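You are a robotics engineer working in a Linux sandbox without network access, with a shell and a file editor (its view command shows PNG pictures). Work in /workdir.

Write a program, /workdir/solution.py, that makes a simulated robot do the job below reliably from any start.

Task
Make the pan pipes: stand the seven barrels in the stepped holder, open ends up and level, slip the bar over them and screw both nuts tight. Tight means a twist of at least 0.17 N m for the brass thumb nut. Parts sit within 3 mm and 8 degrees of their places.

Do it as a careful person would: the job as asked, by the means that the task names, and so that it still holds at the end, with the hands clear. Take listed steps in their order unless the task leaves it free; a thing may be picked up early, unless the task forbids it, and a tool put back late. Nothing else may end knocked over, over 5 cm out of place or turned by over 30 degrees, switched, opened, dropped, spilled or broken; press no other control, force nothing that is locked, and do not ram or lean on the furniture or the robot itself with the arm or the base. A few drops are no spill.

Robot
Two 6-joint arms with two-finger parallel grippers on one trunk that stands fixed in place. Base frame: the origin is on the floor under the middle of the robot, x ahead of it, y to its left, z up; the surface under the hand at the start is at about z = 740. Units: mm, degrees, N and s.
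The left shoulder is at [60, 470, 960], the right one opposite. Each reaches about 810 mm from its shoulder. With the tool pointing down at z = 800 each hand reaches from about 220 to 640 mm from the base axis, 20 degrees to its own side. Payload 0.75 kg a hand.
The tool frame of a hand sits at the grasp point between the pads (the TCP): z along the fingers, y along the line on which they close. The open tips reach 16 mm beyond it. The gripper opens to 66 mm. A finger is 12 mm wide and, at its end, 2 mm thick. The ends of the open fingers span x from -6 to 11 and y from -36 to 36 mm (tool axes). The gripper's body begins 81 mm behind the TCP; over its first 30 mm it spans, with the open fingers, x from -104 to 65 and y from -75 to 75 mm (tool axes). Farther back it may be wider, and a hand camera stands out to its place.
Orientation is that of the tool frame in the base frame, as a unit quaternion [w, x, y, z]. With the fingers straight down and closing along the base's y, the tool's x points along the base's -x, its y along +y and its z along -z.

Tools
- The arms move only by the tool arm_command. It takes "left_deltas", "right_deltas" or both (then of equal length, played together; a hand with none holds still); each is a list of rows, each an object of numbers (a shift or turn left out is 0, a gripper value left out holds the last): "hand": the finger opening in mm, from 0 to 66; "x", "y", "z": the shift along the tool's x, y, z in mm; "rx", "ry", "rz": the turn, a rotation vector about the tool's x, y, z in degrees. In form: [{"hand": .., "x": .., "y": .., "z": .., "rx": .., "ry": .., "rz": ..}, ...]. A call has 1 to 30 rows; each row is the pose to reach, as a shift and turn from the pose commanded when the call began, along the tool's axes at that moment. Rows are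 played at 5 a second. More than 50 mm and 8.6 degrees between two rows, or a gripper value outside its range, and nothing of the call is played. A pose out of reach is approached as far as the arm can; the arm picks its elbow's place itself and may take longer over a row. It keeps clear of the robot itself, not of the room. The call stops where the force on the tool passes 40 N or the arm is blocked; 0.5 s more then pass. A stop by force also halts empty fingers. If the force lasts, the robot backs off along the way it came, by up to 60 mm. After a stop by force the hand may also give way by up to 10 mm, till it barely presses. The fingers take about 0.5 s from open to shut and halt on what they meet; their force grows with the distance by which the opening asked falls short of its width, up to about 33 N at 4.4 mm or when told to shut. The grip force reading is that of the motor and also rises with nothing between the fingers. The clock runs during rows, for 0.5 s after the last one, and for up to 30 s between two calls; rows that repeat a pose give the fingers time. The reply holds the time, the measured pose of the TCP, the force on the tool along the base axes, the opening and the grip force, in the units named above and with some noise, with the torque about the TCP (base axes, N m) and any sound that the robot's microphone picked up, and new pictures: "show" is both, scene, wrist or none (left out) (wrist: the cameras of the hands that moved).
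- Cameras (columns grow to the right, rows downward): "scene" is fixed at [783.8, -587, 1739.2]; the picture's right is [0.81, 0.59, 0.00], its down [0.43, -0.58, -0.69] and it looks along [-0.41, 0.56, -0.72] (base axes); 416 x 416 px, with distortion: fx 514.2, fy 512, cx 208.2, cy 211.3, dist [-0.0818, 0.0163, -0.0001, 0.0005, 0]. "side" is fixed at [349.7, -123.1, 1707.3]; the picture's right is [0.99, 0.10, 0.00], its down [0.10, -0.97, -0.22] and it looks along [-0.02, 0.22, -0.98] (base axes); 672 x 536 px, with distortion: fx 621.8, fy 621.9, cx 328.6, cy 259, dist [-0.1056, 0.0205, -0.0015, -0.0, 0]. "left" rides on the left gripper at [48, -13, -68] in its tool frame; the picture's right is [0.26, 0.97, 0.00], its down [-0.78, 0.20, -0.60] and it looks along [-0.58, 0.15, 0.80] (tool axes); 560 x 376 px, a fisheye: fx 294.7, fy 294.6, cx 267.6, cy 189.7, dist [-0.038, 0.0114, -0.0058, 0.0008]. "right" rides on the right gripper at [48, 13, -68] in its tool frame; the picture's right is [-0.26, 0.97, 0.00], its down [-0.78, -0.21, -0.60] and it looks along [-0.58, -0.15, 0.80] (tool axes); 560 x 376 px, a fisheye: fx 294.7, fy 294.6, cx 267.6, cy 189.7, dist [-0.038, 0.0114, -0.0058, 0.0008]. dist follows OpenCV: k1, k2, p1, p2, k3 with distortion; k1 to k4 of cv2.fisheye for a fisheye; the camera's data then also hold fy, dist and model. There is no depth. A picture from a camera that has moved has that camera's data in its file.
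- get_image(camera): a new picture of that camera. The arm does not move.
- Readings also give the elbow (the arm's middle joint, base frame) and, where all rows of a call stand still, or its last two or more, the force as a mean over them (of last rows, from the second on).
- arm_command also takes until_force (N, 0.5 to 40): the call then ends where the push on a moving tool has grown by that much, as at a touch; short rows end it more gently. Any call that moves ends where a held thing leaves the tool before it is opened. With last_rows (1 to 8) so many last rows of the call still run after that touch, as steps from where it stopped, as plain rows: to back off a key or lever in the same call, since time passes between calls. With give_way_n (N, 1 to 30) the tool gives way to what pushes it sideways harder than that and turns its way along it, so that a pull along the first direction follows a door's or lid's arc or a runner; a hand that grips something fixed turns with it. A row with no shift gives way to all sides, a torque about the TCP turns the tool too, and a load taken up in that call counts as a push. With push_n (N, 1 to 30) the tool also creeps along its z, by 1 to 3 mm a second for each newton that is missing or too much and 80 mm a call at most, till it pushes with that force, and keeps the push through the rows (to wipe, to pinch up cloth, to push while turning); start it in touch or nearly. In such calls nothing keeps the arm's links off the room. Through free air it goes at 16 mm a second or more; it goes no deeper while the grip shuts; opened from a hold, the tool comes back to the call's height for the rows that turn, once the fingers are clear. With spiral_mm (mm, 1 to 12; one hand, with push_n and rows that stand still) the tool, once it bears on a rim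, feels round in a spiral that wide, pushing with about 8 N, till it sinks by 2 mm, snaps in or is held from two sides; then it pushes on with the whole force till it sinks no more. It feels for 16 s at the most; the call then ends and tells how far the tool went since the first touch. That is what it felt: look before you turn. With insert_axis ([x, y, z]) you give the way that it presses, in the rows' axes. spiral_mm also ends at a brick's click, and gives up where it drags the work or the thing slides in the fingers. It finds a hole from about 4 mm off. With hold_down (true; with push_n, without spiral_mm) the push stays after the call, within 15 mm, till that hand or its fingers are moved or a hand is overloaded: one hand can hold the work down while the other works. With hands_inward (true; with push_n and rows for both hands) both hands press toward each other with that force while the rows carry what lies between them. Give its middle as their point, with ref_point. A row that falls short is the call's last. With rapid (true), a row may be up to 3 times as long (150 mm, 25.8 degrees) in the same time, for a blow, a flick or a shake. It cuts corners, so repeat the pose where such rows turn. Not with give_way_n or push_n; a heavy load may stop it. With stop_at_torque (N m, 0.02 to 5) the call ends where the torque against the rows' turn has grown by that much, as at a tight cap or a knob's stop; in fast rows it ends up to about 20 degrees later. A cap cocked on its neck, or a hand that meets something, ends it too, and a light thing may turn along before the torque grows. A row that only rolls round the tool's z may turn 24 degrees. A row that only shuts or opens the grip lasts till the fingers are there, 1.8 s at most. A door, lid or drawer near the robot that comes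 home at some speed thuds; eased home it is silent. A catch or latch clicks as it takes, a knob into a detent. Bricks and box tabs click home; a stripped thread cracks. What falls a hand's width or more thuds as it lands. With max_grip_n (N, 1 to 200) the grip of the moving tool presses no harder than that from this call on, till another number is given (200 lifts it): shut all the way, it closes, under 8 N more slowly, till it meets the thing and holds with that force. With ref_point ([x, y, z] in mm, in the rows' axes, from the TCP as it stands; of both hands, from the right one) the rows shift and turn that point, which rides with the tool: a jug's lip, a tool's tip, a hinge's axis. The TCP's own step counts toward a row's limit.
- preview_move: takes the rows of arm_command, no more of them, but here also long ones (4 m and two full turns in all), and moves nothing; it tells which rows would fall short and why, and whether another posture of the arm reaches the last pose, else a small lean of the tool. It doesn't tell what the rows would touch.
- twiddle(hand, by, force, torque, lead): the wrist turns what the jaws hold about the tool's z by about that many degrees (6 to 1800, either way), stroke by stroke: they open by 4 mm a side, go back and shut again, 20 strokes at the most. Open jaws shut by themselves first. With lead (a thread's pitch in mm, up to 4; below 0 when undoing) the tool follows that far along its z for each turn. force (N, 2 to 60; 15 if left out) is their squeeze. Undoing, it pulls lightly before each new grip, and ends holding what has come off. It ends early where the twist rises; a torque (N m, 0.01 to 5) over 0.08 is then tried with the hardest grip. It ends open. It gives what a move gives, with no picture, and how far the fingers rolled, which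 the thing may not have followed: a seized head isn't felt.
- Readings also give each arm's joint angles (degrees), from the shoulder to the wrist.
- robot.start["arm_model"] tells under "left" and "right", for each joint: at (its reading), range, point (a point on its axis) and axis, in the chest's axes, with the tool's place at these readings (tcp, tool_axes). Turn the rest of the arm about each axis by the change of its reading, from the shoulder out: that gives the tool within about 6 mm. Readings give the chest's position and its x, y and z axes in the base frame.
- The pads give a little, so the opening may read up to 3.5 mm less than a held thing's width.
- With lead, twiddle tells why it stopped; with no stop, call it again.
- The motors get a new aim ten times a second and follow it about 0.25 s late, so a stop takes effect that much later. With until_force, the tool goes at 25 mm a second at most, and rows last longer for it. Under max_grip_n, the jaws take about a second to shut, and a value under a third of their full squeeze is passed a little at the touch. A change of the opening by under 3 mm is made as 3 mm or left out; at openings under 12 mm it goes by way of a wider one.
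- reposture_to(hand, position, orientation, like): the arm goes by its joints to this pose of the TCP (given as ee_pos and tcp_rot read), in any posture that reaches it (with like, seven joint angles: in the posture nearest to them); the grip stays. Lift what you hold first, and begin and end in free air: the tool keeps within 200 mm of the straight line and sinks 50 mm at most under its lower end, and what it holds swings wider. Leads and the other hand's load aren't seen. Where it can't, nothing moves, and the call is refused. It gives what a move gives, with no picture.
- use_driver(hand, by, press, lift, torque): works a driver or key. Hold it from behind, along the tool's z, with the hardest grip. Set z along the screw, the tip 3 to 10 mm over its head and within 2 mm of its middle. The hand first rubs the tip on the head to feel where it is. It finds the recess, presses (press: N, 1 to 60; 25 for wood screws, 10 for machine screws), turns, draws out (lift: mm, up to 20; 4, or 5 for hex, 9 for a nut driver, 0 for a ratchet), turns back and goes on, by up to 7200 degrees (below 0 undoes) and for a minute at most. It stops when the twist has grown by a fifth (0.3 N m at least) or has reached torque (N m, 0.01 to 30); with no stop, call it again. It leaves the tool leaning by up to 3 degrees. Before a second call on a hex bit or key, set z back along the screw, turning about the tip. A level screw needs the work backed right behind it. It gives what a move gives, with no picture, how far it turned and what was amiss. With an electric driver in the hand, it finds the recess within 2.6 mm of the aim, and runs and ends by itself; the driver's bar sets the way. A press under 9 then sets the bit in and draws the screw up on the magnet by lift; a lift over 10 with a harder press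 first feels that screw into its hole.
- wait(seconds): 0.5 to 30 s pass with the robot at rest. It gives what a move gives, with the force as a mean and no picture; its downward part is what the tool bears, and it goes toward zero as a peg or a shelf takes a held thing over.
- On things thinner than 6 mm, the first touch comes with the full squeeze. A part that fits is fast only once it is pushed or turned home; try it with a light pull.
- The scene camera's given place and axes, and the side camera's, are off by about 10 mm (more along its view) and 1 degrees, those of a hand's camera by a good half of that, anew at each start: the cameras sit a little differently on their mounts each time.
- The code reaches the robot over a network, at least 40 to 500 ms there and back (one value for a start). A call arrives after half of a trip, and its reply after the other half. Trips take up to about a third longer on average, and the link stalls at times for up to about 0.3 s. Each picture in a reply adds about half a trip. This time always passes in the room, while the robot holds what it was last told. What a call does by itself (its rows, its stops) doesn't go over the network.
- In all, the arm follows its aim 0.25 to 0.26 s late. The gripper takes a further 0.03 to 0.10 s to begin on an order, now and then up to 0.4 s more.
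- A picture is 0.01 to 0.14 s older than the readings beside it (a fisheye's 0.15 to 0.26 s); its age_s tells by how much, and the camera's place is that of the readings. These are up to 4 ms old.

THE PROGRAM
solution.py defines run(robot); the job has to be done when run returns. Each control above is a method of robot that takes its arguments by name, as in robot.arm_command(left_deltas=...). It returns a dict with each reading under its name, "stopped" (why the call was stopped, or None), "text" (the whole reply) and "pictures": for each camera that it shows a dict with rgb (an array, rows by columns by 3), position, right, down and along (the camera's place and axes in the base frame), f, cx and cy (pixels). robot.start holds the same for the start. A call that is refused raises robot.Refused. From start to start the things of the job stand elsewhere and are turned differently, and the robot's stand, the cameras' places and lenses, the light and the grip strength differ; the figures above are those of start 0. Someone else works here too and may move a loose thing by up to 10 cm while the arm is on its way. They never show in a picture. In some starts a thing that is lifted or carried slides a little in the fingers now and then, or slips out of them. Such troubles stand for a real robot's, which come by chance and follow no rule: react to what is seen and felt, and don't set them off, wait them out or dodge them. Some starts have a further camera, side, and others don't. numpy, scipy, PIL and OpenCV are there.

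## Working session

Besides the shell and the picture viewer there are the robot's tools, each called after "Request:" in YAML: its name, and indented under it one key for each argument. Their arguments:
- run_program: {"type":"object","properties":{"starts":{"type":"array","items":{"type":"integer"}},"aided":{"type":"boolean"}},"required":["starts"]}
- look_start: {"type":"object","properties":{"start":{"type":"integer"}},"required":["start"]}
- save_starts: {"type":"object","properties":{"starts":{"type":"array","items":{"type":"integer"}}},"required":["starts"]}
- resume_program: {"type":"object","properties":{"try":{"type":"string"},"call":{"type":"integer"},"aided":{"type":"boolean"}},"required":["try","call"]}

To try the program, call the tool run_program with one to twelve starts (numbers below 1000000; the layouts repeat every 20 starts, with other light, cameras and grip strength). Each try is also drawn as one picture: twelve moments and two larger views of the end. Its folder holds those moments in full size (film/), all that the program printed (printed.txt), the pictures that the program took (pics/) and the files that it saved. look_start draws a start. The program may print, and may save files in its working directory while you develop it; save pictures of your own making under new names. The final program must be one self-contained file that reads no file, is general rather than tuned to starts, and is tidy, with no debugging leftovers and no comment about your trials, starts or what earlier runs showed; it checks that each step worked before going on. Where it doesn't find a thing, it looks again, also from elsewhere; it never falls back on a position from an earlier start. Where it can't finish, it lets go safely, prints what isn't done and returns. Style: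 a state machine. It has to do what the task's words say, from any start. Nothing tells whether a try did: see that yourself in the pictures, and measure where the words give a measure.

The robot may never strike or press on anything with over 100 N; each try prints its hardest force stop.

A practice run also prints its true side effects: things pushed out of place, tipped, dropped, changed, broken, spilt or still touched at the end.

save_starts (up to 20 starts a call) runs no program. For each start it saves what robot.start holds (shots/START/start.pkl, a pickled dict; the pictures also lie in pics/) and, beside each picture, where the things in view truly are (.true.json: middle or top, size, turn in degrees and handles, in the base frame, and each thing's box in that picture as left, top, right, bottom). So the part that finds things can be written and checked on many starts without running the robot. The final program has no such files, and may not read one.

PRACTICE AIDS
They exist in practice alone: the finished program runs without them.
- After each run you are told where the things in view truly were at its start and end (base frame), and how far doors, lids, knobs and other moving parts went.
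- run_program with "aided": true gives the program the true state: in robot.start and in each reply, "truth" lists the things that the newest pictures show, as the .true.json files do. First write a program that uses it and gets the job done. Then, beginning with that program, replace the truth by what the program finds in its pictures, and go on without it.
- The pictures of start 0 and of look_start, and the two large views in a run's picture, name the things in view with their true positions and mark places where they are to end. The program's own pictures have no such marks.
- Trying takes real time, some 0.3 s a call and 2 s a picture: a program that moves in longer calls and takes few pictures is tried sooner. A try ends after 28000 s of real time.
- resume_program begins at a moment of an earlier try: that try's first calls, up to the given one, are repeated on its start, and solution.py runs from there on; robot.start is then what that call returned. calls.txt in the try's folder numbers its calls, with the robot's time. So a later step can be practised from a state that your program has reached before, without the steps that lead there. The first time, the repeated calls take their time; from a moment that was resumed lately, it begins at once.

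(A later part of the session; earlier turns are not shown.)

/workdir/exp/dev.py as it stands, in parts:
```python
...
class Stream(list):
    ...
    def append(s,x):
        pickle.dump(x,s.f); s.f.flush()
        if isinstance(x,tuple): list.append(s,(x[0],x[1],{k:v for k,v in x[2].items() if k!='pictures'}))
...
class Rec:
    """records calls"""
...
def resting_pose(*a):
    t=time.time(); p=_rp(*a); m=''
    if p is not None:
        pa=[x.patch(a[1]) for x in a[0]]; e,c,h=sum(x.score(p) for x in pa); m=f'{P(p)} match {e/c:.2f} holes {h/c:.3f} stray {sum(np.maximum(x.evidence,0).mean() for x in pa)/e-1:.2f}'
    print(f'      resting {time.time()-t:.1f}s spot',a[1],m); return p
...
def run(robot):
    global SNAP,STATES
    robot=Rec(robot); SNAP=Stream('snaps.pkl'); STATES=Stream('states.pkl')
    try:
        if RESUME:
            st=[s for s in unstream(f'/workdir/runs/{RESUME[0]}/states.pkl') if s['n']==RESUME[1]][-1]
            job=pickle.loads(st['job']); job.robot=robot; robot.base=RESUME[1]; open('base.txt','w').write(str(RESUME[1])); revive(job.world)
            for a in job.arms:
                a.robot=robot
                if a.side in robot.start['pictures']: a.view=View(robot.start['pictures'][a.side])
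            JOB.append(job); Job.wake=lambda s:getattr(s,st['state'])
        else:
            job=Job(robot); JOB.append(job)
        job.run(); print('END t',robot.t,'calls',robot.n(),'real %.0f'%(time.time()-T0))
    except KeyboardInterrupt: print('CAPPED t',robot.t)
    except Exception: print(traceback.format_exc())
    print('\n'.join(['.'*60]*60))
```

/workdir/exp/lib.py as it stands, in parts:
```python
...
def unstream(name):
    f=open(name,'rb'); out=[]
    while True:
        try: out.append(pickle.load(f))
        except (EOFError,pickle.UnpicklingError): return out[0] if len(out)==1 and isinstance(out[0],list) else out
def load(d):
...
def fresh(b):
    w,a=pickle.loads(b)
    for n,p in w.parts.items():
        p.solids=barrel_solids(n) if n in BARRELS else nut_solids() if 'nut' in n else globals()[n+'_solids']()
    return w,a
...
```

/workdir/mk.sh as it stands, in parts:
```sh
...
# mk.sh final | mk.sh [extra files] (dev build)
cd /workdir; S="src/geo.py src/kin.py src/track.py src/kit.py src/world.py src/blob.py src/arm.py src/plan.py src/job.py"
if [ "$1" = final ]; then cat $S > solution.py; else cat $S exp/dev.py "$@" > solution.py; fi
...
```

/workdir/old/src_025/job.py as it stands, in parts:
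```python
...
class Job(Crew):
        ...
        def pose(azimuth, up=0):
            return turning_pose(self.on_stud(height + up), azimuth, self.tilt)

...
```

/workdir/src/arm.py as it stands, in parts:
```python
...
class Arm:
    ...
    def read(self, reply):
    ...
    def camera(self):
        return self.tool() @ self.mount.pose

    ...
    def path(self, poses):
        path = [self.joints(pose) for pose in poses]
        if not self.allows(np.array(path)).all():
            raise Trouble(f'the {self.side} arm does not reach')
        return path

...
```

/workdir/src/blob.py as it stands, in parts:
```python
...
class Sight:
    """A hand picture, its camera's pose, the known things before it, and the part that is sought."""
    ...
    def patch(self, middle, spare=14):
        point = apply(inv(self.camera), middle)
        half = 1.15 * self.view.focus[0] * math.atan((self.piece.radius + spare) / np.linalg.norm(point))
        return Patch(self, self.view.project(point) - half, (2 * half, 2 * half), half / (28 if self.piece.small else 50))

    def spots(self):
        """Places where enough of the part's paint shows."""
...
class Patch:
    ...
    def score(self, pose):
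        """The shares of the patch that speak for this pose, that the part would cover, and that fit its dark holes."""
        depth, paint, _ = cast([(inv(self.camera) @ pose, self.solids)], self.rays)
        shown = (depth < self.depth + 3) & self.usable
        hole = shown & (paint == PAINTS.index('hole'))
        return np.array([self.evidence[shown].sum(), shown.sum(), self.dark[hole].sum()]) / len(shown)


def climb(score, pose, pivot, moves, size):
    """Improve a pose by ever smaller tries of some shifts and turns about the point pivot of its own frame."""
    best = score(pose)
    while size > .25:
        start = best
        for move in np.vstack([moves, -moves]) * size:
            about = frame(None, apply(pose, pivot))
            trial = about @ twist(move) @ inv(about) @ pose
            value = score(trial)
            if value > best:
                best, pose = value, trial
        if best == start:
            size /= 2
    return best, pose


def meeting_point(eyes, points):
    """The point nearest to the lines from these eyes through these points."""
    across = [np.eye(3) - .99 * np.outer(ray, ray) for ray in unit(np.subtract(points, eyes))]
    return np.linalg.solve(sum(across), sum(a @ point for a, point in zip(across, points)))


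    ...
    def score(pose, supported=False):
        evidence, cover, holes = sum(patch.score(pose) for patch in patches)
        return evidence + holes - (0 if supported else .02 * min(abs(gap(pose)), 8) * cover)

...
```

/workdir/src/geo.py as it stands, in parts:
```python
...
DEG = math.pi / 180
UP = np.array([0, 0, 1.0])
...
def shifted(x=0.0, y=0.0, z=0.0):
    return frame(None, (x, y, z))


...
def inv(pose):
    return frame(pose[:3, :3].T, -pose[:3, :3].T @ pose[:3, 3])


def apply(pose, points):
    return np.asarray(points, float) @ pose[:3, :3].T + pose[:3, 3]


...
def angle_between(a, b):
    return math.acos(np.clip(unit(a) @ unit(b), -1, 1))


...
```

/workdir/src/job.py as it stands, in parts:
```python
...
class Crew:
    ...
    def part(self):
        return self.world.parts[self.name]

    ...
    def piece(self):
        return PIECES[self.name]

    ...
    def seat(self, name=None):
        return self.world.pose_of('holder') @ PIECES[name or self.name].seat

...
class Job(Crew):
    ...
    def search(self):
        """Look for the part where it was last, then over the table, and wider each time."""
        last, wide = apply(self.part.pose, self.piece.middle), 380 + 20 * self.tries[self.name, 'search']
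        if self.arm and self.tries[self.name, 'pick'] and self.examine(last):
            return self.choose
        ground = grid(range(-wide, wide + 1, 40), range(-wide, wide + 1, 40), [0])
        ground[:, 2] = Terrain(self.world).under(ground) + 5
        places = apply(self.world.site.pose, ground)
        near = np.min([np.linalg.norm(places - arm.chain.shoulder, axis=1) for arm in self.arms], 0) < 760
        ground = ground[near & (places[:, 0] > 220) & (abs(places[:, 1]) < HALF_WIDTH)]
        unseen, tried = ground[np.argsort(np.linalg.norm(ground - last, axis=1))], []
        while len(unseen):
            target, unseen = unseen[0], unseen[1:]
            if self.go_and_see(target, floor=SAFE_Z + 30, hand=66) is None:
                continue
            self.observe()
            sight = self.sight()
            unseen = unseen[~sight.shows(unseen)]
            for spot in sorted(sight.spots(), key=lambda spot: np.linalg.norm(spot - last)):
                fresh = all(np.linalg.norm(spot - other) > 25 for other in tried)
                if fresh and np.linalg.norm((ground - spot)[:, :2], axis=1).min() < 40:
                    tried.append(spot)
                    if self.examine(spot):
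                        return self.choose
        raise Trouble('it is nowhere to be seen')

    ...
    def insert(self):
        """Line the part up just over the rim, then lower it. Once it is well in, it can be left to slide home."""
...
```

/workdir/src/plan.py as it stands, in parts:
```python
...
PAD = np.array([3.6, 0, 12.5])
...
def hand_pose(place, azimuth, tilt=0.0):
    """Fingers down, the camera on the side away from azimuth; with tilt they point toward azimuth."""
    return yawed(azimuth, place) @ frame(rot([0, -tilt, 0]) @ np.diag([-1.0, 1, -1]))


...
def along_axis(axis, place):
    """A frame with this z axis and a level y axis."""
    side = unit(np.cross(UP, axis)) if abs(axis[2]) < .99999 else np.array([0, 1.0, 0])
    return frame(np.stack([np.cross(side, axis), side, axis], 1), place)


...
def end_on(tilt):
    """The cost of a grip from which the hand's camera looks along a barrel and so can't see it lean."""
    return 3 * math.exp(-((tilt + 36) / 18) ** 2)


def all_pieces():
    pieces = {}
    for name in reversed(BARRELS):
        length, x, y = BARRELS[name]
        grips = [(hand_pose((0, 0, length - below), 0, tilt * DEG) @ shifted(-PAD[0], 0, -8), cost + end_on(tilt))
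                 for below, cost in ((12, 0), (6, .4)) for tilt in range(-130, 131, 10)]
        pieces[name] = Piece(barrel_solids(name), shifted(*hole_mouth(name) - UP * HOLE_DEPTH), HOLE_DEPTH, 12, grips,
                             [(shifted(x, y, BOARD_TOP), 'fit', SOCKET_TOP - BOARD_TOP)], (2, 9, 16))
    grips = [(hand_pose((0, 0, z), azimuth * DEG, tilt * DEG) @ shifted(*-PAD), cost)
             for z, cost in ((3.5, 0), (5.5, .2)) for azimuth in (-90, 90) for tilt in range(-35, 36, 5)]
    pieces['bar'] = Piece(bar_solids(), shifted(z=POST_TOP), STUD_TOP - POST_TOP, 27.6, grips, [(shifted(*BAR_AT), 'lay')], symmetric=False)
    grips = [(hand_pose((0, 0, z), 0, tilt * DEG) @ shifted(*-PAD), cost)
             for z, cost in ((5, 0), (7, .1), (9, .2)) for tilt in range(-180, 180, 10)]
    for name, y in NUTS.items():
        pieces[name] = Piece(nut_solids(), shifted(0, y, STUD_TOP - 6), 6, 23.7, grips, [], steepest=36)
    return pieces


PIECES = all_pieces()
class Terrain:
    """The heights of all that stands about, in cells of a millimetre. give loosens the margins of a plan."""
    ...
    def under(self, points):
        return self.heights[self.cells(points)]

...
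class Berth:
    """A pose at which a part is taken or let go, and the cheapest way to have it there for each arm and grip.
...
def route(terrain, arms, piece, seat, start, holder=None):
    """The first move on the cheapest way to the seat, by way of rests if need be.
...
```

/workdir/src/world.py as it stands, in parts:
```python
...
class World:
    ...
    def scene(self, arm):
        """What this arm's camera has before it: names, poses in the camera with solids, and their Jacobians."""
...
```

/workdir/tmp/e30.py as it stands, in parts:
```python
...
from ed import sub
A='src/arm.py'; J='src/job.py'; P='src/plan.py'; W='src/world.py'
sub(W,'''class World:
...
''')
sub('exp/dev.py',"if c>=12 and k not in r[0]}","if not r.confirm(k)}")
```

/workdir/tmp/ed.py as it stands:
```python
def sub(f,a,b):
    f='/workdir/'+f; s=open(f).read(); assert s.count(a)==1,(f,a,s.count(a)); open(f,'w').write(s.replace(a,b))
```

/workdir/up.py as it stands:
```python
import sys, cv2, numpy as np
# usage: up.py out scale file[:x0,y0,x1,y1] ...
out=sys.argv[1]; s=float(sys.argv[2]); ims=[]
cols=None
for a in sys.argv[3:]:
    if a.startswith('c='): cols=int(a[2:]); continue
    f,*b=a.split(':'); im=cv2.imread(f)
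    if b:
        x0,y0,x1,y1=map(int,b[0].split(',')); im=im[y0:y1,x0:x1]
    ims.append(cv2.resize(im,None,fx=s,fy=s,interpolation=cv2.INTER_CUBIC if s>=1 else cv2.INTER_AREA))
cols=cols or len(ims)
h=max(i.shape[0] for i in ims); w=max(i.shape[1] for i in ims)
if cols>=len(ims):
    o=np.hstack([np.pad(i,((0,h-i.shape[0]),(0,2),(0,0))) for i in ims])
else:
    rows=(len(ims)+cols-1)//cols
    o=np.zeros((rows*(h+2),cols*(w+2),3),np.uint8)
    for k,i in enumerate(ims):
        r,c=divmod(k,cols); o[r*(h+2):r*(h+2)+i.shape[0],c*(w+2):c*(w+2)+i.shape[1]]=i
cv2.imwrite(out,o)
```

Request:
run_program:
  starts: [0,4,5,6,15,16]
  aided: true

```text
start 0: the simulator could not run this start; take another

start 4: the program ran to its end; ended at 1732 s after 393 calls; force stops 0; side effects: none; picture: runs/030_start4/film.png
truly, at the start (base frame, mm): red felt pen barrel middle [458.0, 305.0, 806.0], turned -90.0 degrees; orange felt pen barrel middle [398.0, -45.0, 800.0], turned -90.0 degrees; yellow felt pen barrel middle [458.0, -15.0, 794.0], turned -90.0 degrees; green felt pen barrel middle [458.0, 365.0, 792.0], turned -90.0 degrees; blue felt pen barrel middle [338.0, 275.0, 788.0], turned -90.0 degrees; purple felt pen barrel middle [398.0, 335.0, 784.0], turned -90.0 degrees; pink felt pen barrel middle [458.0, -75.0, 780.0], turned -90.0 degrees; slotted brown bar middle [348.0, 125.0, 763.0], turned -90.0 degrees; brass thumb nut middle [328.0, 345.0, 758.0], turned 90.0 degrees; brass thumb nut middle [378.0, -152.0, 747.0], turned -64.0 degrees; stepped pipe holder middle [443.0, 145.0, 806.0], turned -90.0 degrees; pan pipes kit board middle [398.0, 145.0, 758.0], turned -90.0 degrees
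truly, at the end (base frame, mm): red felt pen barrel middle [427.0, 313.0, 757.0], turned -165.0 degrees; orange felt pen barrel middle [398.0, -45.0, 800.0], turned -90.0 degrees; yellow felt pen barrel middle [458.0, -15.0, 794.0], turned -90.0 degrees; green felt pen barrel middle [458.0, 365.0, 792.0], turned -90.0 degrees; blue felt pen barrel middle [338.0, 275.0, 788.0], turned -90.0 degrees; purple felt pen barrel middle [398.0, 335.0, 784.0], turned -90.0 degrees; pink felt pen barrel middle [458.0, -75.0, 780.0], turned -90.0 degrees; slotted brown bar middle [348.0, 125.0, 763.0], turned -90.0 degrees; brass thumb nut middle [328.0, 345.0, 758.0], turned 90.0 degrees; brass thumb nut middle [378.0, -152.0, 747.0], turned -64.0 degrees; stepped pipe holder middle [443.0, 145.0, 806.0], turned -90.0 degrees; pan pipes kit board middle [398.0, 145.0, 758.0], turned -90.0 degrees
...........................................................
............................................................
............................................................
............................................................
............................................................
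............................................................
............................................................
............................................................
............................................................
............................................................
............................................................
............................................................
............................................................
............................................................
............................................................
............................................................
............................................................
............................................................
............................................................
............................................................
............................................................
............................................................
............................................................
............................................................
............................................................
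............................................................
............................................................
............................................................
............................................................
............................................................
............................................................
............................................................
............................................................
............................................................
............................................................
............................................................
............................................................
............................................................
............................................................
............................................................
............................................................

start 5: the program ran to its end; ended at 791 s after 306 calls; force stops 0; side effects: none; picture: runs/030_start5/film.png
truly, at the start (base frame, mm): red felt pen barrel middle [408.0, 205.0, 806.0], turned -90.0 degrees; orange felt pen barrel middle [348.0, -145.0, 800.0], turned -90.0 degrees; yellow felt pen barrel middle [408.0, -115.0, 794.0], turned -90.0 degrees; green felt pen barrel middle [408.0, 265.0, 792.0], turned -90.0 degrees; blue felt pen barrel middle [288.0, 175.0, 788.0], turned -90.0 degrees; purple felt pen barrel middle [348.0, 235.0, 784.0], turned -90.0 degrees; pink felt pen barrel middle [408.0, -175.0, 780.0], turned -90.0 degrees; slotted brown bar middle [298.0, 25.0, 763.0], turned -90.0 degrees; brass thumb nut middle [291.0, 245.0, 758.0], turned -12.0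 degrees; brass thumb nut middle [308.0, -203.0, 758.0], turned 36.0 degrees; stepped pipe holder middle [393.0, 45.0, 806.0], turned -90.0 degrees; pan pipes kit board middle [348.0, 45.0, 758.0], turned -90.0 degrees
truly, at the end (base frame, mm): red felt pen barrel middle [393.0, 97.0, 814.0], turned 46.0 degrees; orange felt pen barrel middle [393.0, 79.0, 820.0], turned 180.0 degrees; yellow felt pen barrel middle [393.0, 62.0, 826.0], turned -150.0 degrees; green felt pen barrel middle [394.0, 45.0, 828.0], turned -74.0 degrees; blue felt pen barrel middle [393.0, 29.0, 832.0], turned 14.0 degrees; purple felt pen barrel middle [393.0, 12.0, 836.0], turned -62.0 degrees; pink felt pen barrel middle [393.0, -6.0, 840.0], turned -121.0 degrees; slotted brown bar middle [341.0, 32.0, 755.0], turned -90.0 degrees; brass thumb nut middle [291.0, 245.0, 758.0], turned -12.0 degrees; brass thumb nut middle [308.0, -203.0, 758.0], turned 36.0 degrees; orange t-shirt middle [644.0, -444.0, 776.0], its own corners (two of the hem, then the upper outer ends) [[648.0, -523.0, 745.0], [640.0, -451.0, 745.0], [742.0, -395.0, 745.0], [567.0, -499.0, 745.0]], the middle of its top edge [667.0, -360.0, 749.0], 20% lying open; white washing tub middle [653.0, -447.0, 780.0], turned 0.0 degrees
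...........................................................
............................................................
............................................................
............................................................
............................................................
............................................................
............................................................
............................................................
............................................................
............................................................
............................................................
............................................................
............................................................
............................................................
............................................................
............................................................
............................................................
............................................................
............................................................
............................................................
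............................................................
............................................................
............................................................
............................................................
............................................................
............................................................
............................................................
............................................................
............................................................
............................................................
............................................................
............................................................
............................................................
............................................................
............................................................
............................................................
............................................................
............................................................
............................................................
............................................................
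............................................................

start 6: the program ran to its end; ended at 506 s after 199 calls; force stops 0; side effects: none; picture: runs/030_start6/film.png
truly, at the start (base frame, mm): red felt pen barrel middle [458.0, 205.0, 806.0], turned -90.0 degrees; orange felt pen barrel middle [398.0, -145.0, 800.0], turned -90.0 degrees; yellow felt pen barrel middle [458.0, -115.0, 794.0], turned -90.0 degrees; green felt pen barrel middle [458.0, 265.0, 792.0], turned -90.0 degrees; blue felt pen barrel middle [338.0, 175.0, 788.0], turned -90.0 degrees; purple felt pen barrel middle [398.0, 235.0, 784.0], turned -90.0 degrees; pink felt pen barrel middle [458.0, -175.0, 780.0], turned -90.0 degrees; slotted brown bar middle [348.0, 25.0, 763.0], turned -90.0 degrees; brass thumb nut middle [308.0, 241.0, 758.0], turned -19.0 degrees; brass thumb nut middle [492.0, -214.0, 758.0], turned -123.0 degrees; stepped pipe holder middle [443.0, 45.0, 806.0], turned -90.0 degrees; pan pipes kit board middle [398.0, 45.0, 758.0], turned -90.0 degrees
truly, at the end (base frame, mm): red felt pen barrel middle [443.0, 96.0, 814.0], turned -19.0 degrees; orange felt pen barrel middle [443.0, 79.0, 820.0], turned -165.0 degrees; yellow felt pen barrel middle [443.0, 61.0, 826.0], turned -2.0 degrees; green felt pen barrel middle [443.0, 45.0, 828.0], turned -75.0 degrees; blue felt pen barrel middle [376.0, 70.0, 768.0], turned -95.0 degrees; purple felt pen barrel middle [398.0, 235.0, 784.0], turned -90.0 degrees; pink felt pen barrel middle [458.0, -175.0, 780.0], turned -90.0 degrees; slotted brown bar middle [348.0, 25.0, 763.0], turned -90.0 degrees; brass thumb nut middle [308.0, 241.0, 758.0], turned -19.0 degrees; brass thumb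 nut middle [492.0, -214.0, 758.0], turned -123.0 degrees; orange t-shirt middle [694.0, -444.0, 776.0], its own corners (two of the hem, then the upper outer ends) [[698.0, -523.0, 745.0], [690.0, -451.0, 745.0], [792.0, -394.0, 745.0], [617.0, -499.0, 745.0]], the middle of its top edge [717.0, -360.0, 749.0], 20% lying open
...........................................................
............................................................
............................................................
............................................................
............................................................
............................................................
............................................................
............................................................
............................................................
............................................................
............................................................
............................................................
............................................................
............................................................
............................................................
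............................................................
............................................................
............................................................
............................................................
............................................................
............................................................
............................................................
............................................................
............................................................
............................................................
............................................................
............................................................
............................................................
............................................................
............................................................
............................................................
............................................................
............................................................
............................................................
............................................................
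............................................................
............................................................
............................................................
............................................................
............................................................
............................................................

start 15: the program ran to its end; ended at 475 s after 203 calls; force stops 0; side effects: none; picture: runs/030_start15/film.png
truly, at the start (base frame, mm): red felt pen barrel middle [508.0, 205.0, 806.0], turned -90.0 degrees; orange felt pen barrel middle [448.0, -145.0, 800.0], turned -90.0 degrees; yellow felt pen barrel middle [508.0, -115.0, 794.0], turned -90.0 degrees; green felt pen barrel middle [508.0, 265.0, 792.0], turned -90.0 degrees; blue felt pen barrel middle [388.0, 175.0, 788.0], turned -90.0 degrees; purple felt pen barrel middle [448.0, 235.0, 784.0], turned -90.0 degrees; pink felt pen barrel middle [508.0, -175.0, 780.0], turned -90.0 degrees; slotted brown bar middle [398.0, 25.0, 763.0], turned -90.0 degrees; brass thumb nut middle [349.0, 187.0, 758.0], turned 13.0 degrees; brass thumb nut middle [435.0, -183.0, 758.0], turned 137.0 degrees; stepped pipe holder middle [493.0, 45.0, 806.0], turned -90.0 degrees; pan pipes kit board middle [448.0, 45.0, 758.0], turned -90.0 degrees
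truly, at the end (base frame, mm): red felt pen barrel middle [493.0, 97.0, 814.0], turned 15.0 degrees; orange felt pen barrel middle [493.0, 80.0, 820.0], turned -136.0 degrees; yellow felt pen barrel middle [493.0, 62.0, 826.0], turned -105.0 degrees; green felt pen barrel middle [493.0, 46.0, 828.0], turned -60.0 degrees; blue felt pen barrel middle [493.0, 29.0, 832.0], turned -60.0 degrees; purple felt pen barrel middle [407.0, 338.0, 746.0], turned -166.0 degrees; pink felt pen barrel middle [508.0, -175.0, 780.0], turned -90.0 degrees; slotted brown bar middle [398.0, 25.0, 763.0], turned -90.0 degrees; brass thumb nut middle [349.0, 187.0, 758.0], turned 13.0 degrees; brass thumb nut middle [435.0, -183.0, 758.0], turned 137.0 degrees
...........................................................
............................................................
............................................................
............................................................
............................................................
............................................................
............................................................
............................................................
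............................................................
............................................................
............................................................
............................................................
............................................................
............................................................
............................................................
............................................................
............................................................
............................................................
............................................................
............................................................
............................................................
............................................................
............................................................
............................................................
............................................................
............................................................
............................................................
............................................................
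............................................................
............................................................
............................................................
............................................................
............................................................
............................................................
............................................................
............................................................
............................................................
............................................................
............................................................
............................................................
............................................................

start 16: the program ran to its end; ended at 620 s after 233 calls; force stops 0; side effects: none; picture: runs/030_start16/film.png
truly, at the start (base frame, mm): red felt pen barrel middle [408.0, 255.0, 806.0], turned -90.0 degrees; orange felt pen barrel middle [348.0, -95.0, 800.0], turned -90.0 degrees; yellow felt pen barrel middle [408.0, -65.0, 794.0], turned -90.0 degrees; green felt pen barrel middle [408.0, 315.0, 792.0], turned -90.0 degrees; blue felt pen barrel middle [288.0, 225.0, 788.0], turned -90.0 degrees; purple felt pen barrel middle [348.0, 285.0, 784.0], turned -90.0 degrees; pink felt pen barrel middle [408.0, -125.0, 780.0], turned -90.0 degrees; slotted brown bar middle [298.0, 75.0, 763.0], turned -90.0 degrees; brass thumb nut middle [286.0, 282.0, 758.0], turned 50.0 degrees; brass thumb nut middle [277.0, -188.0, 747.0], turned 63.0 degrees; stepped pipe holder middle [393.0, 95.0, 806.0], turned -90.0 degrees; pan pipes kit board middle [348.0, 95.0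, 758.0], turned -90.0 degrees
truly, at the end (base frame, mm): red felt pen barrel middle [393.0, 145.0, 814.0], turned 15.0 degrees; orange felt pen barrel middle [394.0, 128.0, 820.0], turned -91.0 degrees; yellow felt pen barrel middle [393.0, 112.0, 826.0], turned -135.0 degrees; green felt pen barrel middle [393.0, 95.0, 828.0], turned -60.0 degrees; blue felt pen barrel middle [393.0, 78.0, 832.0], turned 165.0 degrees; purple felt pen barrel middle [556.0, 63.0, 746.0], turned -34.0 degrees; pink felt pen barrel middle [408.0, -125.0, 780.0], turned -90.0 degrees; slotted brown bar middle [298.0, 75.0, 763.0], turned -90.0 degrees; brass thumb nut middle [286.0, 282.0, 758.0], turned 50.0 degrees; brass thumb nut middle [277.0, -188.0, 747.0], turned 63.0 degrees; orange t-shirt middle [644.0, -394.0, 776.0], its own corners (two of the hem, then the upper outer ends) [[648.0, -473.0, 745.0], [640.0, -401.0, 745.0], [742.0, -345.0, 745.0], [567.0, -449.0, 745.0]], the middle of its top edge [667.0, -310.0, 749.0], 20% lying open; white washing tub middle [653.0, -397.0, 780.0], turned 0.0 degrees
...........................................................
............................................................
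............................................................
............................................................
............................................................
............................................................
............................................................
............................................................
............................................................
............................................................
............................................................
............................................................
............................................................
............................................................
............................................................
............................................................
............................................................
............................................................
............................................................
............................................................
............................................................
............................................................
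............................................................
............................................................
............................................................
............................................................
............................................................
............................................................
............................................................
............................................................
............................................................
............................................................
............................................................
............................................................
............................................................
............................................................
............................................................
............................................................
............................................................
............................................................
............................................................
```

```bash
cd /workdir; for s in 0 4 5 6 15 16; do echo "#### $s"; grep -v '^\.\.\.' runs/030_start$s/printed.txt | grep -v '^  look\|^      \(recheck\|descend\)\|^== \(recover\|carry\|insert\|wake\|survey\)' | cut -c1-200 | uniq -c | sed 's/^ *//' | awk '/DROPPED/{p=1} p' | head -26; done
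```

```text
#### 0
1 DROPPED red 0.98 [ 47.7  51.2 145.1] z[ 0.  -0.  57.3] [([443.0, 146.0, 814.0], 0, -9.0)]
1 red: it slipped out
1 == search red call 30 t 101 real 86
1       resting 3.1s spot [ 47.7  51.1 200.1] [45.2 50.8 19. ] z[-0.1  0.  57.3] match 0.55 holes 0.107 stray 0.08
1       resting 2.9s spot [44.3 49.  93.3] [45.  50.7 18.9] z[-0.2  0.  57.3] match 0.64 holes 0.041 stray 0.09
1 == pick orange call 39 t 143 real 133
1 == pick yellow call 77 t 212 real 201
1 == pick green call 105 t 264 real 246
1 == pick blue call 132 t 318 real 294
1 == pick purple call 160 t 372 real 348
1 == pick pink call 189 t 427 real 401
1    !sound 203 heard thud
1 DROPPED pink 0.27 [  65.  -183.1  146. ] z[ 0.2  4.4 57.1] [([463.0, -86.0, 780.0], 0, -104.0)]
1 pink: it slipped out
1 == search pink call 207 t 466 real 429
#### 4
1 DROPPED red 0.58 [ 56.1  99.  145.5] z[ 0.1 -1.  57.3] [([427.0, 313.0, 757.0], 90, -165.0)]
1 red: it slipped out
1 == search red call 31 t 101 real 78
1       resting 3.6s spot [ 56.2  98.  200.5] 
1 red: it is nowhere to be seen
1 == search red call 51 t 184 real 159
1       resting 3.3s spot [ 56.2  98.  200.5] 
1 red: it is nowhere to be seen
1 == search red call 81 t 316 real 255
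1       resting 3.7s spot [ 56.2  98.  200.5] 
1       resting 2.4s spot [ 27.5 170.1  14.1] 
1 red: it is nowhere to be seen
1 == search red call 108 t 441 real 353
1       resting 5.5s spot [ 56.2  98.  200.5] 
1       resting 3.3s spot [ 25.6 175.5  20.1] 
1 red: it is nowhere to be seen
1 == search red call 139 t 584 real 479
1       resting 3.4s spot [ 56.2  98.  200.5] 
1       resting 3.0s spot [ 39.5 154.4  30.2] [ 20.9 201.7  16.9] z[ 14.2 -55.5   0.2] match 0.41 holes 0.000 stray 0.34
1       resting 3.7s spot [ 49.5 169.1  41.9] 
1 red: it is nowhere to be seen
1 == search red call 172 t 737 real 597
1       resting 3.2s spot [ 56.2  98.  200.5] 
1 red: it is nowhere to be seen
1 == search red call 200 t 861 real 675
1       resting 3.1s spot [ 56.2  98.  200.5] 
#### 5
1 DROPPED green 1.00 [ 45.3   1.7 142.1] z[-0.1 -0.7 57.3] [([393.0, 45.0, 828.0], 0, -74.0)]
1 green: it slipped out
1 == search green call 128 t 304 real 282
1       resting 2.5s spot [ 45.2   1.2 183.3] 
1       resting 2.3s spot [ -0.7 -40.5  17.9] [45.   0.4 46.4] z[-0.2  0.1 57.3] match 0.41 holes 0.208 stray 0.17
1       resting 6.7s spot [ 67.7 -13.5  64.9] [44.9  0.5 46.4] z[-0.1  0.1 57.3] match 0.51 holes 0.038 stray 0.10
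1 == pick blue call 149 t 399 real 362
1 == pick purple call 176 t 456 real 419
1 DROPPED purple 0.53 [ 45.7  67.8 154.7] z[ 0.6 -0.6 57.3] [([394.0, 111.0, 875.0], 0, -106.0)]
1 purple: it slipped out
1 == search purple call 192 t 490 real 450
1       resting 1.7s spot [ 49.   62.9 153.1] [ 46.   66.4 101.9] z[ 0.   0.  57.3] match 0.82 holes 0.111 stray 0.02
1       resting 2.5s spot [ 27.3  63.2 111.3] [ 46.3  66.2 102. ] z[ 0.   0.  57.3] match 0.84 holes 0.036 stray 0.02
1 == pick purple call 203 t 538 real 494
1 == pick pink call 234 t 602 real 550
1 == inspect bar call 262 t 660 real 592
1 == pick bar call 265 t 676 real 601
1    !sound 276 heard thud
1 DROPPED bar 0.47 [ -6.5 -14.2 148.7] z[ 0.7 -0.3 57.3] [([341.0, 32.0, 755.0], 0, -90.0)]
1 bar: it slipped out
1 == search bar call 280 t 708 real 620
1       resting 4.2s spot [ -6.5 -18.6 134.6] [ -6.5 -13.1  11. ] z[ 0.   0.  57.3] match 0.94 holes -0.000 stray 0.40
1       resting 4.2s spot [ -6.5 -34.6  30.2] [ -6.5 -13.1  11. ] z[ 0.   0.  57.3] match 0.89 holes 0.005 stray 0.17
1 == pick bar call 290 t 764 real 662
1 bar: no grip takes it there
1 == pick bar call 291 t 770 real 664
#### 6
1 DROPPED red 0.26 [ 60.3 129.6 145.6] z[-0.7 -0.4 57.3] [([457.0, 174.0, 806.0], 0, -63.0)]
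1 red: it slipped out
1 == search red call 30 t 100 real 82
1       resting 2.4s spot [ 59.6 129.3 200.6] [ 60.1 129.8  11. ] z[ 0.   0.  57.3] match 0.51 holes 0.120 stray 0.03
1       resting 2.8s spot [ 59.2 131.3  83.4] [ 59.2 129.3  11. ] z[ 0.   0.  57.3] match 0.65 holes 0.079 stray 0.02
1 == pick red call 39 t 142 real 129
1 == pick orange call 66 t 195 real 181
1 == pick yellow call 97 t 265 real 243
1 == pick green call 125 t 323 real 303
1 == pick blue call 153 t 382 real 357
1    !sound 165 heard thud
1 DROPPED blue 0.83 [ 34.4   2.8 146.8] z[ 0.4 -0.8 57.3] [([376.0, 70.0, 768.0], 71, -95.0)]
1 blue: it slipped out
1 == search blue call 169 t 417 real 386
1       resting 2.1s spot [ 34.7   2.3 183.5] 
1       resting 2.9s spot [-22.6  23.5  37.2] [-55.6  14.9  39.9] z[ 52.2  15.1 -18.3] match 0.66 holes 0.000 stray 0.12
1 == pick blue call 182 t 470 real 431
1 blue: no grip takes it there
1 == pick blue call 183 t 475 real 435
1 blue: no grip takes it there
1 == pick blue call 184 t 476 real 436
1 blue: no grip takes it there
1 == pick blue call 185 t 478 real 438
1 blue: no grip takes it there
1 == pick blue call 186 t 480 real 439
1 blue: no grip takes it there
#### 15
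1 DROPPED purple 0.49 [ 45.5  91.2 144.6] z[-0.7 -3.6 57.2] [([407.0, 338.0, 746.0], 90, -166.0)]
1 purple: it slipped out
1 == search purple call 173 t 388 real 363
1       resting 4.3s spot [ 45.1  89.2 177.3] 
1       resting 2.4s spot [-38.6 291.5   3.6] [-33.7 262.3   7.3] z[-13.8  55.6  -1.2] match 0.89 holes 0.003 stray 0.04
1 == pick purple call 187 t 442 real 417
1 purple: no grip takes it there
1 == pick purple call 188 t 447 real 420
1 purple: no grip takes it there
1 == pick purple call 189 t 448 real 422
1 purple: no grip takes it there
1 == pick purple call 190 t 450 real 424
1 purple: no grip takes it there
1 == pick purple call 191 t 452 real 425
1 purple: no grip takes it there
1 == pick purple call 192 t 453 real 427
1 purple: no grip takes it there
1 == pick purple call 193 t 455 real 428
1 purple: no grip takes it there
1 == pick purple call 194 t 457 real 430
1 purple: no grip takes it there
1 == pick purple call 195 t 458 real 432
1 purple: no grip takes it there
1 == pick purple call 196 t 460 real 434
1 purple: no grip takes it there
1 == pick purple call 197 t 462 real 435
#### 16
1 DROPPED blue 0.41 [-12.1  62.7 153.1] z[ 0.  -0.2 57.3] [([336.0, 158.0, 788.0], 0, -121.0)]
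1 blue: it slipped out
1 == search blue call 138 t 341 real 315
1       resting 3.6s spot [-12.   62.6 189.8] 
1       resting 2.4s spot [-13.2  63.   57.8] [-12.2  63.   11. ] z[ 0.   0.  57.3] match 0.74 holes 0.079 stray 0.07
1 == pick blue call 148 t 393 real 359
1 == pick purple call 181 t 466 real 426
1    !sound 194 heard thud
1 DROPPED purple 0.71 [ 49.8  28.4 151.1] z[ 0.2 -0.5 57.3] [([556.0, 63.0, 746.0], 90, -34.0)]
1 purple: it slipped out
1 == search purple call 198 t 506 real 459
1       resting 2.0s spot [ 49.9  28.1 183.8] 
1       resting 2.8s spot [204.8 -37.5   8. ] [190.3 -59.8   5.9] z[31.6 47.8  0. ] match 0.90 holes 0.016 stray 0.02
1 == pick purple call 215 t 581 real 523
1 purple: no grip takes it there
1 == pick purple call 216 t 586 real 526
1 purple: no grip takes it there
1 == pick purple call 217 t 588 real 527
1 purple: no grip takes it there
1 == pick purple call 218 t 590 real 529
1 purple: no grip takes it there
1 == pick purple call 219 t 592 real 531
1 purple: no grip takes it there
1 == pick purple call 220 t 594 real 533
1 purple: no grip takes it there
1 == pick purple call 221 t 595 real 534
```

```bash
cd /workdir && ls -la --time-style=full-iso runs/030_start0 | awk '{print $5,$6,$7,$9}' | sort -k2,3 | tail -14; tail -5 runs/030_start0/printed.txt | cut -c1-220; tail -4 runs/030_start0/calls.txt 2>/dev/null | cut -c1-200; for s in 4 5 6 15 16; do ls -la --time-style=full-iso runs/030_start$s/printed.txt | awk '{print $6,$7,$9}'; done; ps aux --sort=-%cpu | head -5 | cut -c1-200; free -m
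```

```text
75791 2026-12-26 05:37:29.596555479 o0180_left.jpg
76153 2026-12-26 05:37:43.274361527 o0187_left.jpg
77855 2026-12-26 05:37:48.138235567 o0189_left.jpg
70253 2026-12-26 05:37:59.622837122 o0194_right.jpg
4741100 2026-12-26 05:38:16.320557187 states.pkl
68909 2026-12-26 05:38:18.488054378 o0208_right.jpg
60317 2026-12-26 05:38:25.121814802 o0210_right.jpg
4096 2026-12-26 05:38:30.240284157 pics
31865938 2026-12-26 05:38:30.244557696 log.pkl
12870 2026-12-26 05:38:30.324557699 printed.txt
13649781 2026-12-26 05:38:30.324557699 snaps.pkl
4096 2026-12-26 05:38:30.344557700 .
67692 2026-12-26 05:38:30.347234721 o0211_right.jpg
12288 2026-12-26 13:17:47.277564883 .link
== recover pink call 206 t 465 real 428
== search pink call 207 t 466 real 429
  look 208 r th15 az105 d [-0.2 -0.7  0.4] [ 0.1  0.  -0. ] bar:103/0.61 board:405/0.85 fingers:101/0.93 holder:95/0.82  
  look 210 r th15 az-15 d [ 0.4 -0.   0.2] [ 0. -0. -0.] board:95/0.87 fingers:110/1.00  
  look 211 r th-0 az-105 d [0.5 0.  0.1] [ 0.  -0.   0.1] board:273/0.88 fingers:108/1.00  
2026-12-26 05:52:41.809163800 runs/030_start4/printed.txt
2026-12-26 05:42:43.410951397 runs/030_start5/printed.txt
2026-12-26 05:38:51.348558467 runs/030_start6/printed.txt
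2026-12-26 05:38:36.556557927 runs/030_start15/printed.txt
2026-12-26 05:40:40.965127866 runs/030_start16/printed.txt
USER       PID %CPU %MEM    VSZ   RSS TTY      STAT START   TIME COMMAND
root         1  0.3  0.3  67316 14236 ?        S<Ll Dec25   2:52 /process_api --firecracker-init --addr 0.0.0.0:2024 --max-ws-buffer-size 32768 --block-local-connections --log-vsock-port 5002 --contro
root      8257  0.0  0.0      0     0 ?        I    13:17   0:00 [kdamond.0]
root      8214  0.0  0.0      0     0 ?        R    13:17   0:00 [kworker/1:2-virtio_vsock]
               total        used        free      shared  buff/cache   available
Mem:            3984         358        3416          13         448        3626
Swap:              0           0           0
```

```bash
cd /workdir && cat > tmp/h.py <<'EOF'
exec(open('/workdir/exp/lib.py').read())
L=unstream('/workdir/runs/030_start0/log.pkl')
print(len(L))
for i in range(len(L)-6,len(L)):
    n,k,o=L[i]; print(i,n,{a:(len(b) if isinstance(b,list) else b) for a,b in k.items()},o.get('time_s'),o.get('stopped'),list(o['pictures']),o.get('right_ee_pos'),o.get('right_force'))
EOF
timeout 100 python3 tmp/h.py
```

```text
212
206 get_image {'camera': 'scene'} None None ['scene'] None None
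207 arm_command {'right_deltas': 2, 'show': 'none'} 466.5 None [] [463.2, -85.2, 937.1] [-1.1, -0.6, 0.5]
208 arm_command {'right_deltas': 9, 'show': 'wrist'} 468.9 None ['right'] [459.5, -83.6, 958.7] [-4.2, -3.7, 0.3]
209 arm_command {'right_deltas': 30, 'show': 'none'} 475.7 None [] [469.2, -83.4, 961.4] [-3.7, -5.1, -1.1]
210 arm_command {'right_deltas': 1, 'show': 'wrist'} 476.4 None ['right'] [469.2, -83.3, 961.4] [-4.9, -5.3, -0.6]
211 arm_command {'right_deltas': 25, 'show': 'wrist'} 482.2 None ['right'] [462.1, -102.4, 958.5] [-1.9, -1.5, 0.1]
```

```bash
cd /workdir && cat > tmp/h2.py <<'EOF'
exec(open('/workdir/exp/lib.py').read())
import faulthandler; faulthandler.dump_traceback_later(40,exit=True)
L,S=load('/workdir/runs/030_start0')
S=[s for s in S if s['n']>=206]; name='pink'; piece=PIECES[name]
w,a=fresh(S[0]['before']); spot=apply(w.parts[name].pose,piece.middle); print('spot',spot)
eyes=[None]; points=[spot]; sights=[]
st=[s for s in unstream('/workdir/runs/030_start0/snaps.pkl') if s['n']<206][-1]; w0,a0=fresh(st['after']); a0.q=np.radians(L[207][2]['right_joint angles'])[a0.chain.used]; eyes=[a0.camera()[:3,3]]
for s in S:
    w,a=fresh(s['after']); names,parts,_=w.scene(a)
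    sights.append(Sight(s['view'],a.camera(),[p for n,p in zip(names,parts) if n!=name],piece)); eye=a.camera()[:3,3]
    sp=sights[-1].spots(); near=[p for p in sp if angle_between(p-eye,spot-eye)<.2]
    if near:
        eyes.append(eye); points.append(min(near,key=lambda p:angle_between(p-eye,spot-eye))); spot=meeting_point(eyes,points)
    print(s['n'],'eye',eye,'spots',sp,'->',spot)
for x in sights:
    p=x.patch(spot); print(apply(inv(x.camera),spot),p.pixels.shape,np.isnan(p.evidence).sum(),np.isnan(p.rays).sum(),p.score(shifted(*spot)))
print(resting_pose(sights,spot,Terrain(w),[]))
EOF
timeout 100 python3 tmp/h2.py 2>&1 | tail -22
```

```text
Timeout (0:00:40)!
Thread 0x00007feb5b30d780 (most recent call first):
  File "<string>", line 46 in hit
  File "<string>", line 108 in cast
  File "<string>", line 68 in score
  File "<string>", line 106 in <genexpr>
  File "<string>", line 106 in score
  File "<string>", line 82 in climb
  File "<string>", line 115 in resting_pose
  File "/workdir/tmp/h2.py", line 17 in <module>
```

```bash
cd /workdir && sed -i 's/^print(resting_pose.*$/_c=climb\ndef climb(score,*a):\n    n=[0]\n    def sc(p):\n        n[0]+=1; v=score(p)\n        if n[0] in (1,500,1500): print(n[0],v,P(p),flush=True)\n        if n[0]>1600: raise SystemExit\n        return v\n    return _c(sc,*a)\nprint(resting_pose(sights,spot,Terrain(w),[]))/' tmp/h2.py && timeout 100 python3 -u tmp/h2.py 2>&1 | tail -22 | cut -c1-220
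```

```text
spot [  65.12 -180.87  175.13]
208 eye [  73.85 -251.82  283.29] spots [array([  61.62, -172.1 ,   34.76])] -> [  65.12 -180.87  175.13]
210 eye [   0.41 -151.86  284.28] spots [array([  78.64, -186.13,   19.01])] -> [  65.12 -180.87  175.13]
211 eye [  86.07 -144.96  299.42] spots [array([  62.71, -189.33,   18.98])] -> [  68.1  -167.18  161.34]
[ -2.5  -42.85 142.22] (100, 100, 2) 0 0 [-0.07  0.08  0.  ]
[ 11.24 -56.46 128.91] (100, 100, 2) 0 0 [-0.08  0.08 -0.01]
[ -3.45 -60.89 127.14] (100, 100, 2) 0 0 [-0.05  0.05 -0.02]
1 -0.15465646952673068 [  68.1  -167.18  132.17] z[ 0.   0.  57.3]
1 -0.028467457700823196 [  68.1  -167.18   29.  ] z[ 0.   0.  57.3]
1 -0.13491150716504283 [  68.1  -167.18  190.5 ] z[  0.    0.  -57.3]
500 0.014328376041257921 [  63.04 -180.94   70.49] z[  0.11   1.49 -57.28]
1 -0.019058018694789833 [  68.1  -167.18   87.33] z[  0.    0.  -57.3]
500 0.007563128324531072 [  65.6  -179.18   87.33] z[  0.    0.  -57.3]
1500 0.00354789330543506 [  65.1  -179.68   87.33] z[  0.    0.  -57.3]
```

```bash
cd /workdir && python3 - <<'EOF'
import sys; sys.path.insert(0,'/workdir/tmp')
from ed import sub
sub('src/blob.py','''    while size > .25:
        start = best
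''','''    for _ in range(60):
        start = best
''')
sub('src/blob.py','''        if best == start:
            size /= 2
''','''        if best < start + 1e-5:
            size /= 2
        if size < .3:
            break
''')
sub('src/plan.py','''        grips = [(hand_pose((0, 0, length - below), 0, tilt * DEG) @ shifted(-PAD[0], 0, -8), cost + end_on(tilt))
                 for below, cost in ((12, 0), (6, .4)) for tilt in range(-130, 131, 10)]
''','''        grips = [(hand_pose((0, 0, length - below), 0, tilt * DEG) @ shifted(-PAD[0], 0, -deep), cost + end_on(tilt))
                 for below, deep, cost in ((12, 8, 0), (6, 8, .4), (9, 14, 3)) for tilt in range(-130, 131, 10)]
''')
sub('src/job.py','''        last, wide = apply(self.part.pose, self.piece.middle), 380 + 20 * self.tries[self.name, 'search']
''','''        terrain, last = Terrain(self.world), apply(self.part.pose, self.piece.middle)
        last[2], wide = min(last[2], terrain.under(last) + 25), 380 + 20 * self.tries[self.name, 'search']
''')
sub('src/job.py',"ground[:, 2] = Terrain(self.world).under(ground) + 5","ground[:, 2] = terrain.under(ground) + 5")
sub('exp/dev.py',"    robot=Rec(robot);","    import signal\n    def alarm(*a): raise KeyboardInterrupt\n    try: signal.signal(signal.SIGALRM,alarm); signal.alarm(REALCAP+120)\n    except ValueError: pass\n    robot=Rec(robot);")
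EOF
grep -n "while " src/*.py
cat > tmp/g1.py <<'EOF'
import sys,pickle,os,time
for f in ('geo','kin','track','kit','world','blob','arm','plan','job'): exec(open(f'/workdir/src/{f}.py').read())
np.set_printoptions(suppress=True,precision=1,linewidth=200)
def unstream(name):
    f=open(name,'rb'); out=[]
    while True:
        try: out.append(pickle.load(f))
        except (EOFError,pickle.UnpicklingError): return out
def TH(T): return f'th{math.acos(np.clip(-T[2,2],-1,1))/DEG*(-1 if T[2,0]>0 else 1):.0f} az{math.atan2(-T[0,1],T[1,1])/DEG:.0f}'
def job_at(run,n):
    j=pickle.loads([s for s in unstream(f'/workdir/runs/{run}/states.pkl') if s['n']==n][-1]['job'])
    for k,p in j.world.parts.items(): p.solids=PIECES[k].solids if k in PIECES else globals()[k+'_solids']()
    return j
if __name__=='__main__' and len(sys.argv)==1:
  for run,n in (('030_start15',187),('030_start16',215),('030_start6',182),('030_start5',290)):
    j=job_at(run,n); part,piece=j.part,j.piece
    start=along_axis(part.pose[:3,2],part.pose[:3,3]) if piece.symmetric else part.pose
    for give in (0,1.5,3):
        t=time.time(); T=Terrain(j.world,j.name,give); take=Berth(T,j.arms,piece,piece.grips,start,'take')
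        try:
            arm,grip,berth,way=route(T,j.arms,piece,j.seat(),start); r=f'{arm.side} take {TH(start@grip)} final {berth.final} at {berth.pose[:3,3]} {berth.pose[:3,2]} put {TH(berth.pose@way@inv(along_axis(UP,(0,0,0)))@grip)}'
        except Trouble as e: r=e
        print(run,j.name,give,'takes',np.isfinite(take.costs).sum(1),r,'%.1fs'%(time.time()-t))
EOF
timeout 300 python3 tmp/g1.py
```

```text
src/arm.py:17:    """Many guesses at each joint's dead band: it stands still while its lag behind its aim is within sag +- play."""
src/arm.py:101:        while steps:
src/arm.py:103:            while steps and len(rows) < 30 and np.linalg.norm(step[3:]) < 169 * DEG:
src/job.py:4:    """Both arms. One works while the other waits beside its shoulder."""
src/job.py:234:        while state:
src/job.py:310:        while len(unseen):
src/world.py:157:        while True:
030_start15 purple 0 takes [16  0] left take th-31 az103 final True at [ 44.9 -33.7  63.5] [-0.  0.  1.] put th60 az0 0.1s
030_start15 purple 1.5 takes [16  0] left take th-31 az103 final True at [ 44.9 -33.7  63.5] [-0.  0.  1.] put th60 az0 0.1s
030_start15 purple 3 takes [21  0] left take th-41 az103 final True at [ 44.9 -33.7  63.5] [-0.  0.  1.] put th50 az-90 0.1s
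030_start16 purple 0 takes [0 0] no grip takes it there 0.9s
030_start16 purple 1.5 takes [4 0] left take th-17 az57 final True at [ 45.3 -34.4  63.5] [0. 0. 1.] put th80 az-0 0.1s
030_start16 purple 3 takes [7 0] left take th-17 az57 final True at [ 45.3 -34.4  63.5] [0. 0. 1.] put th80 az-0 0.1s
030_start6 blue 0 takes [3 0] left take th18 az21 final False at [-86.  184.   16.9] [0.7 0.7 0. ] put th33 az45 0.7s
030_start6 blue 1.5 takes [4 1] left take th18 az21 final False at [-86.  184.   16.9] [0.7 0.7 0. ] put th33 az45 0.7s
030_start6 blue 3 takes [4 1] left take th18 az21 final False at [-86.  184.   16.9] [0.7 0.7 0. ] put th33 az45 0.8s
030_start5 bar 0 takes [0 0] no grip takes it there 0.0s
030_start5 bar 1.5 takes [0 0] no grip takes it there 0.0s
030_start5 bar 3 takes [0 0] no grip takes it there 0.0s
```

```bash
cd /workdir && grep -n 'resting.*\[ 27.5\|resting.*\[ 39.5' -B4 runs/030_start4/printed.txt | cut -c1-150; f=$(grep 'resting.*\[ 27.5' -B3 runs/030_start4/printed.txt | awk '/look/{printf "runs/030_start4/o%04d_%s.jpg ",$2,($3=="l"?"left":"right")}'); python3 up.py v/a.png 0.55 $f c=2
```

```text
75-  look 92 l th-30 az90 d [ 0.4  0.3 -0.1] [-0. -0. -0.] board:309/0.67 fingers:120/0.92 holder:147/0.93  
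76-  look 93 l th-1 az90 d [-0.2 -0.2 -0. ] [ 0.2 -0.1  0. ] board:306/0.90 fingers:126/0.87 holder:30/1.00 purple:37/0.65  
77-  look 95 l th15 az-90 d [-0.5 -0.2  0.2] [ 0.1 -0.1  0.1] board:415/0.90 fingers:123/0.97 holder:109/0.66 purple:42/0.67  
78-  look 96 l th15 az0 d [-0.5  0.  -0.6] [0.1 0.  0. ] board:260/0.90 fingers:127/1.00 holder:123/0.71 purple:43/0.63  
79:      resting 2.4s spot [ 27.5 170.1  14.1] 
--
128-  look 150 l th-30 az91 d [ 0.7  0.2 -0.3] [-0.  -0.1 -0. ] board:307/0.68 fingers:119/0.90 holder:148/0.90  
129-  look 151 l th-0 az90 d [-0.6 -0.2  0.1] [ 0.1 -0.1 -0. ] board:296/0.90 fingers:127/0.83  
130-  look 153 l th15 az-90 d [-0.4  0.3  0.4] [ 0.1 -0.   0. ] board:409/0.88 fingers:123/0.97 holder:101/0.71 purple:42/0.67  
131-  look 154 l th30 az-150 d [ 0.3 -0.  -0. ] [-0.1 -0.  -0. ] blue:31/0.65 board:353/0.62 fingers:125/0.69 holder:29/0.69  
132:      resting 3.0s spot [ 39.5 154.4  30.2] [ 20.9 201.7  16.9] z[ 14.2 -55.5   0.2] match 0.41 holes 0.000 stray 0.34
```

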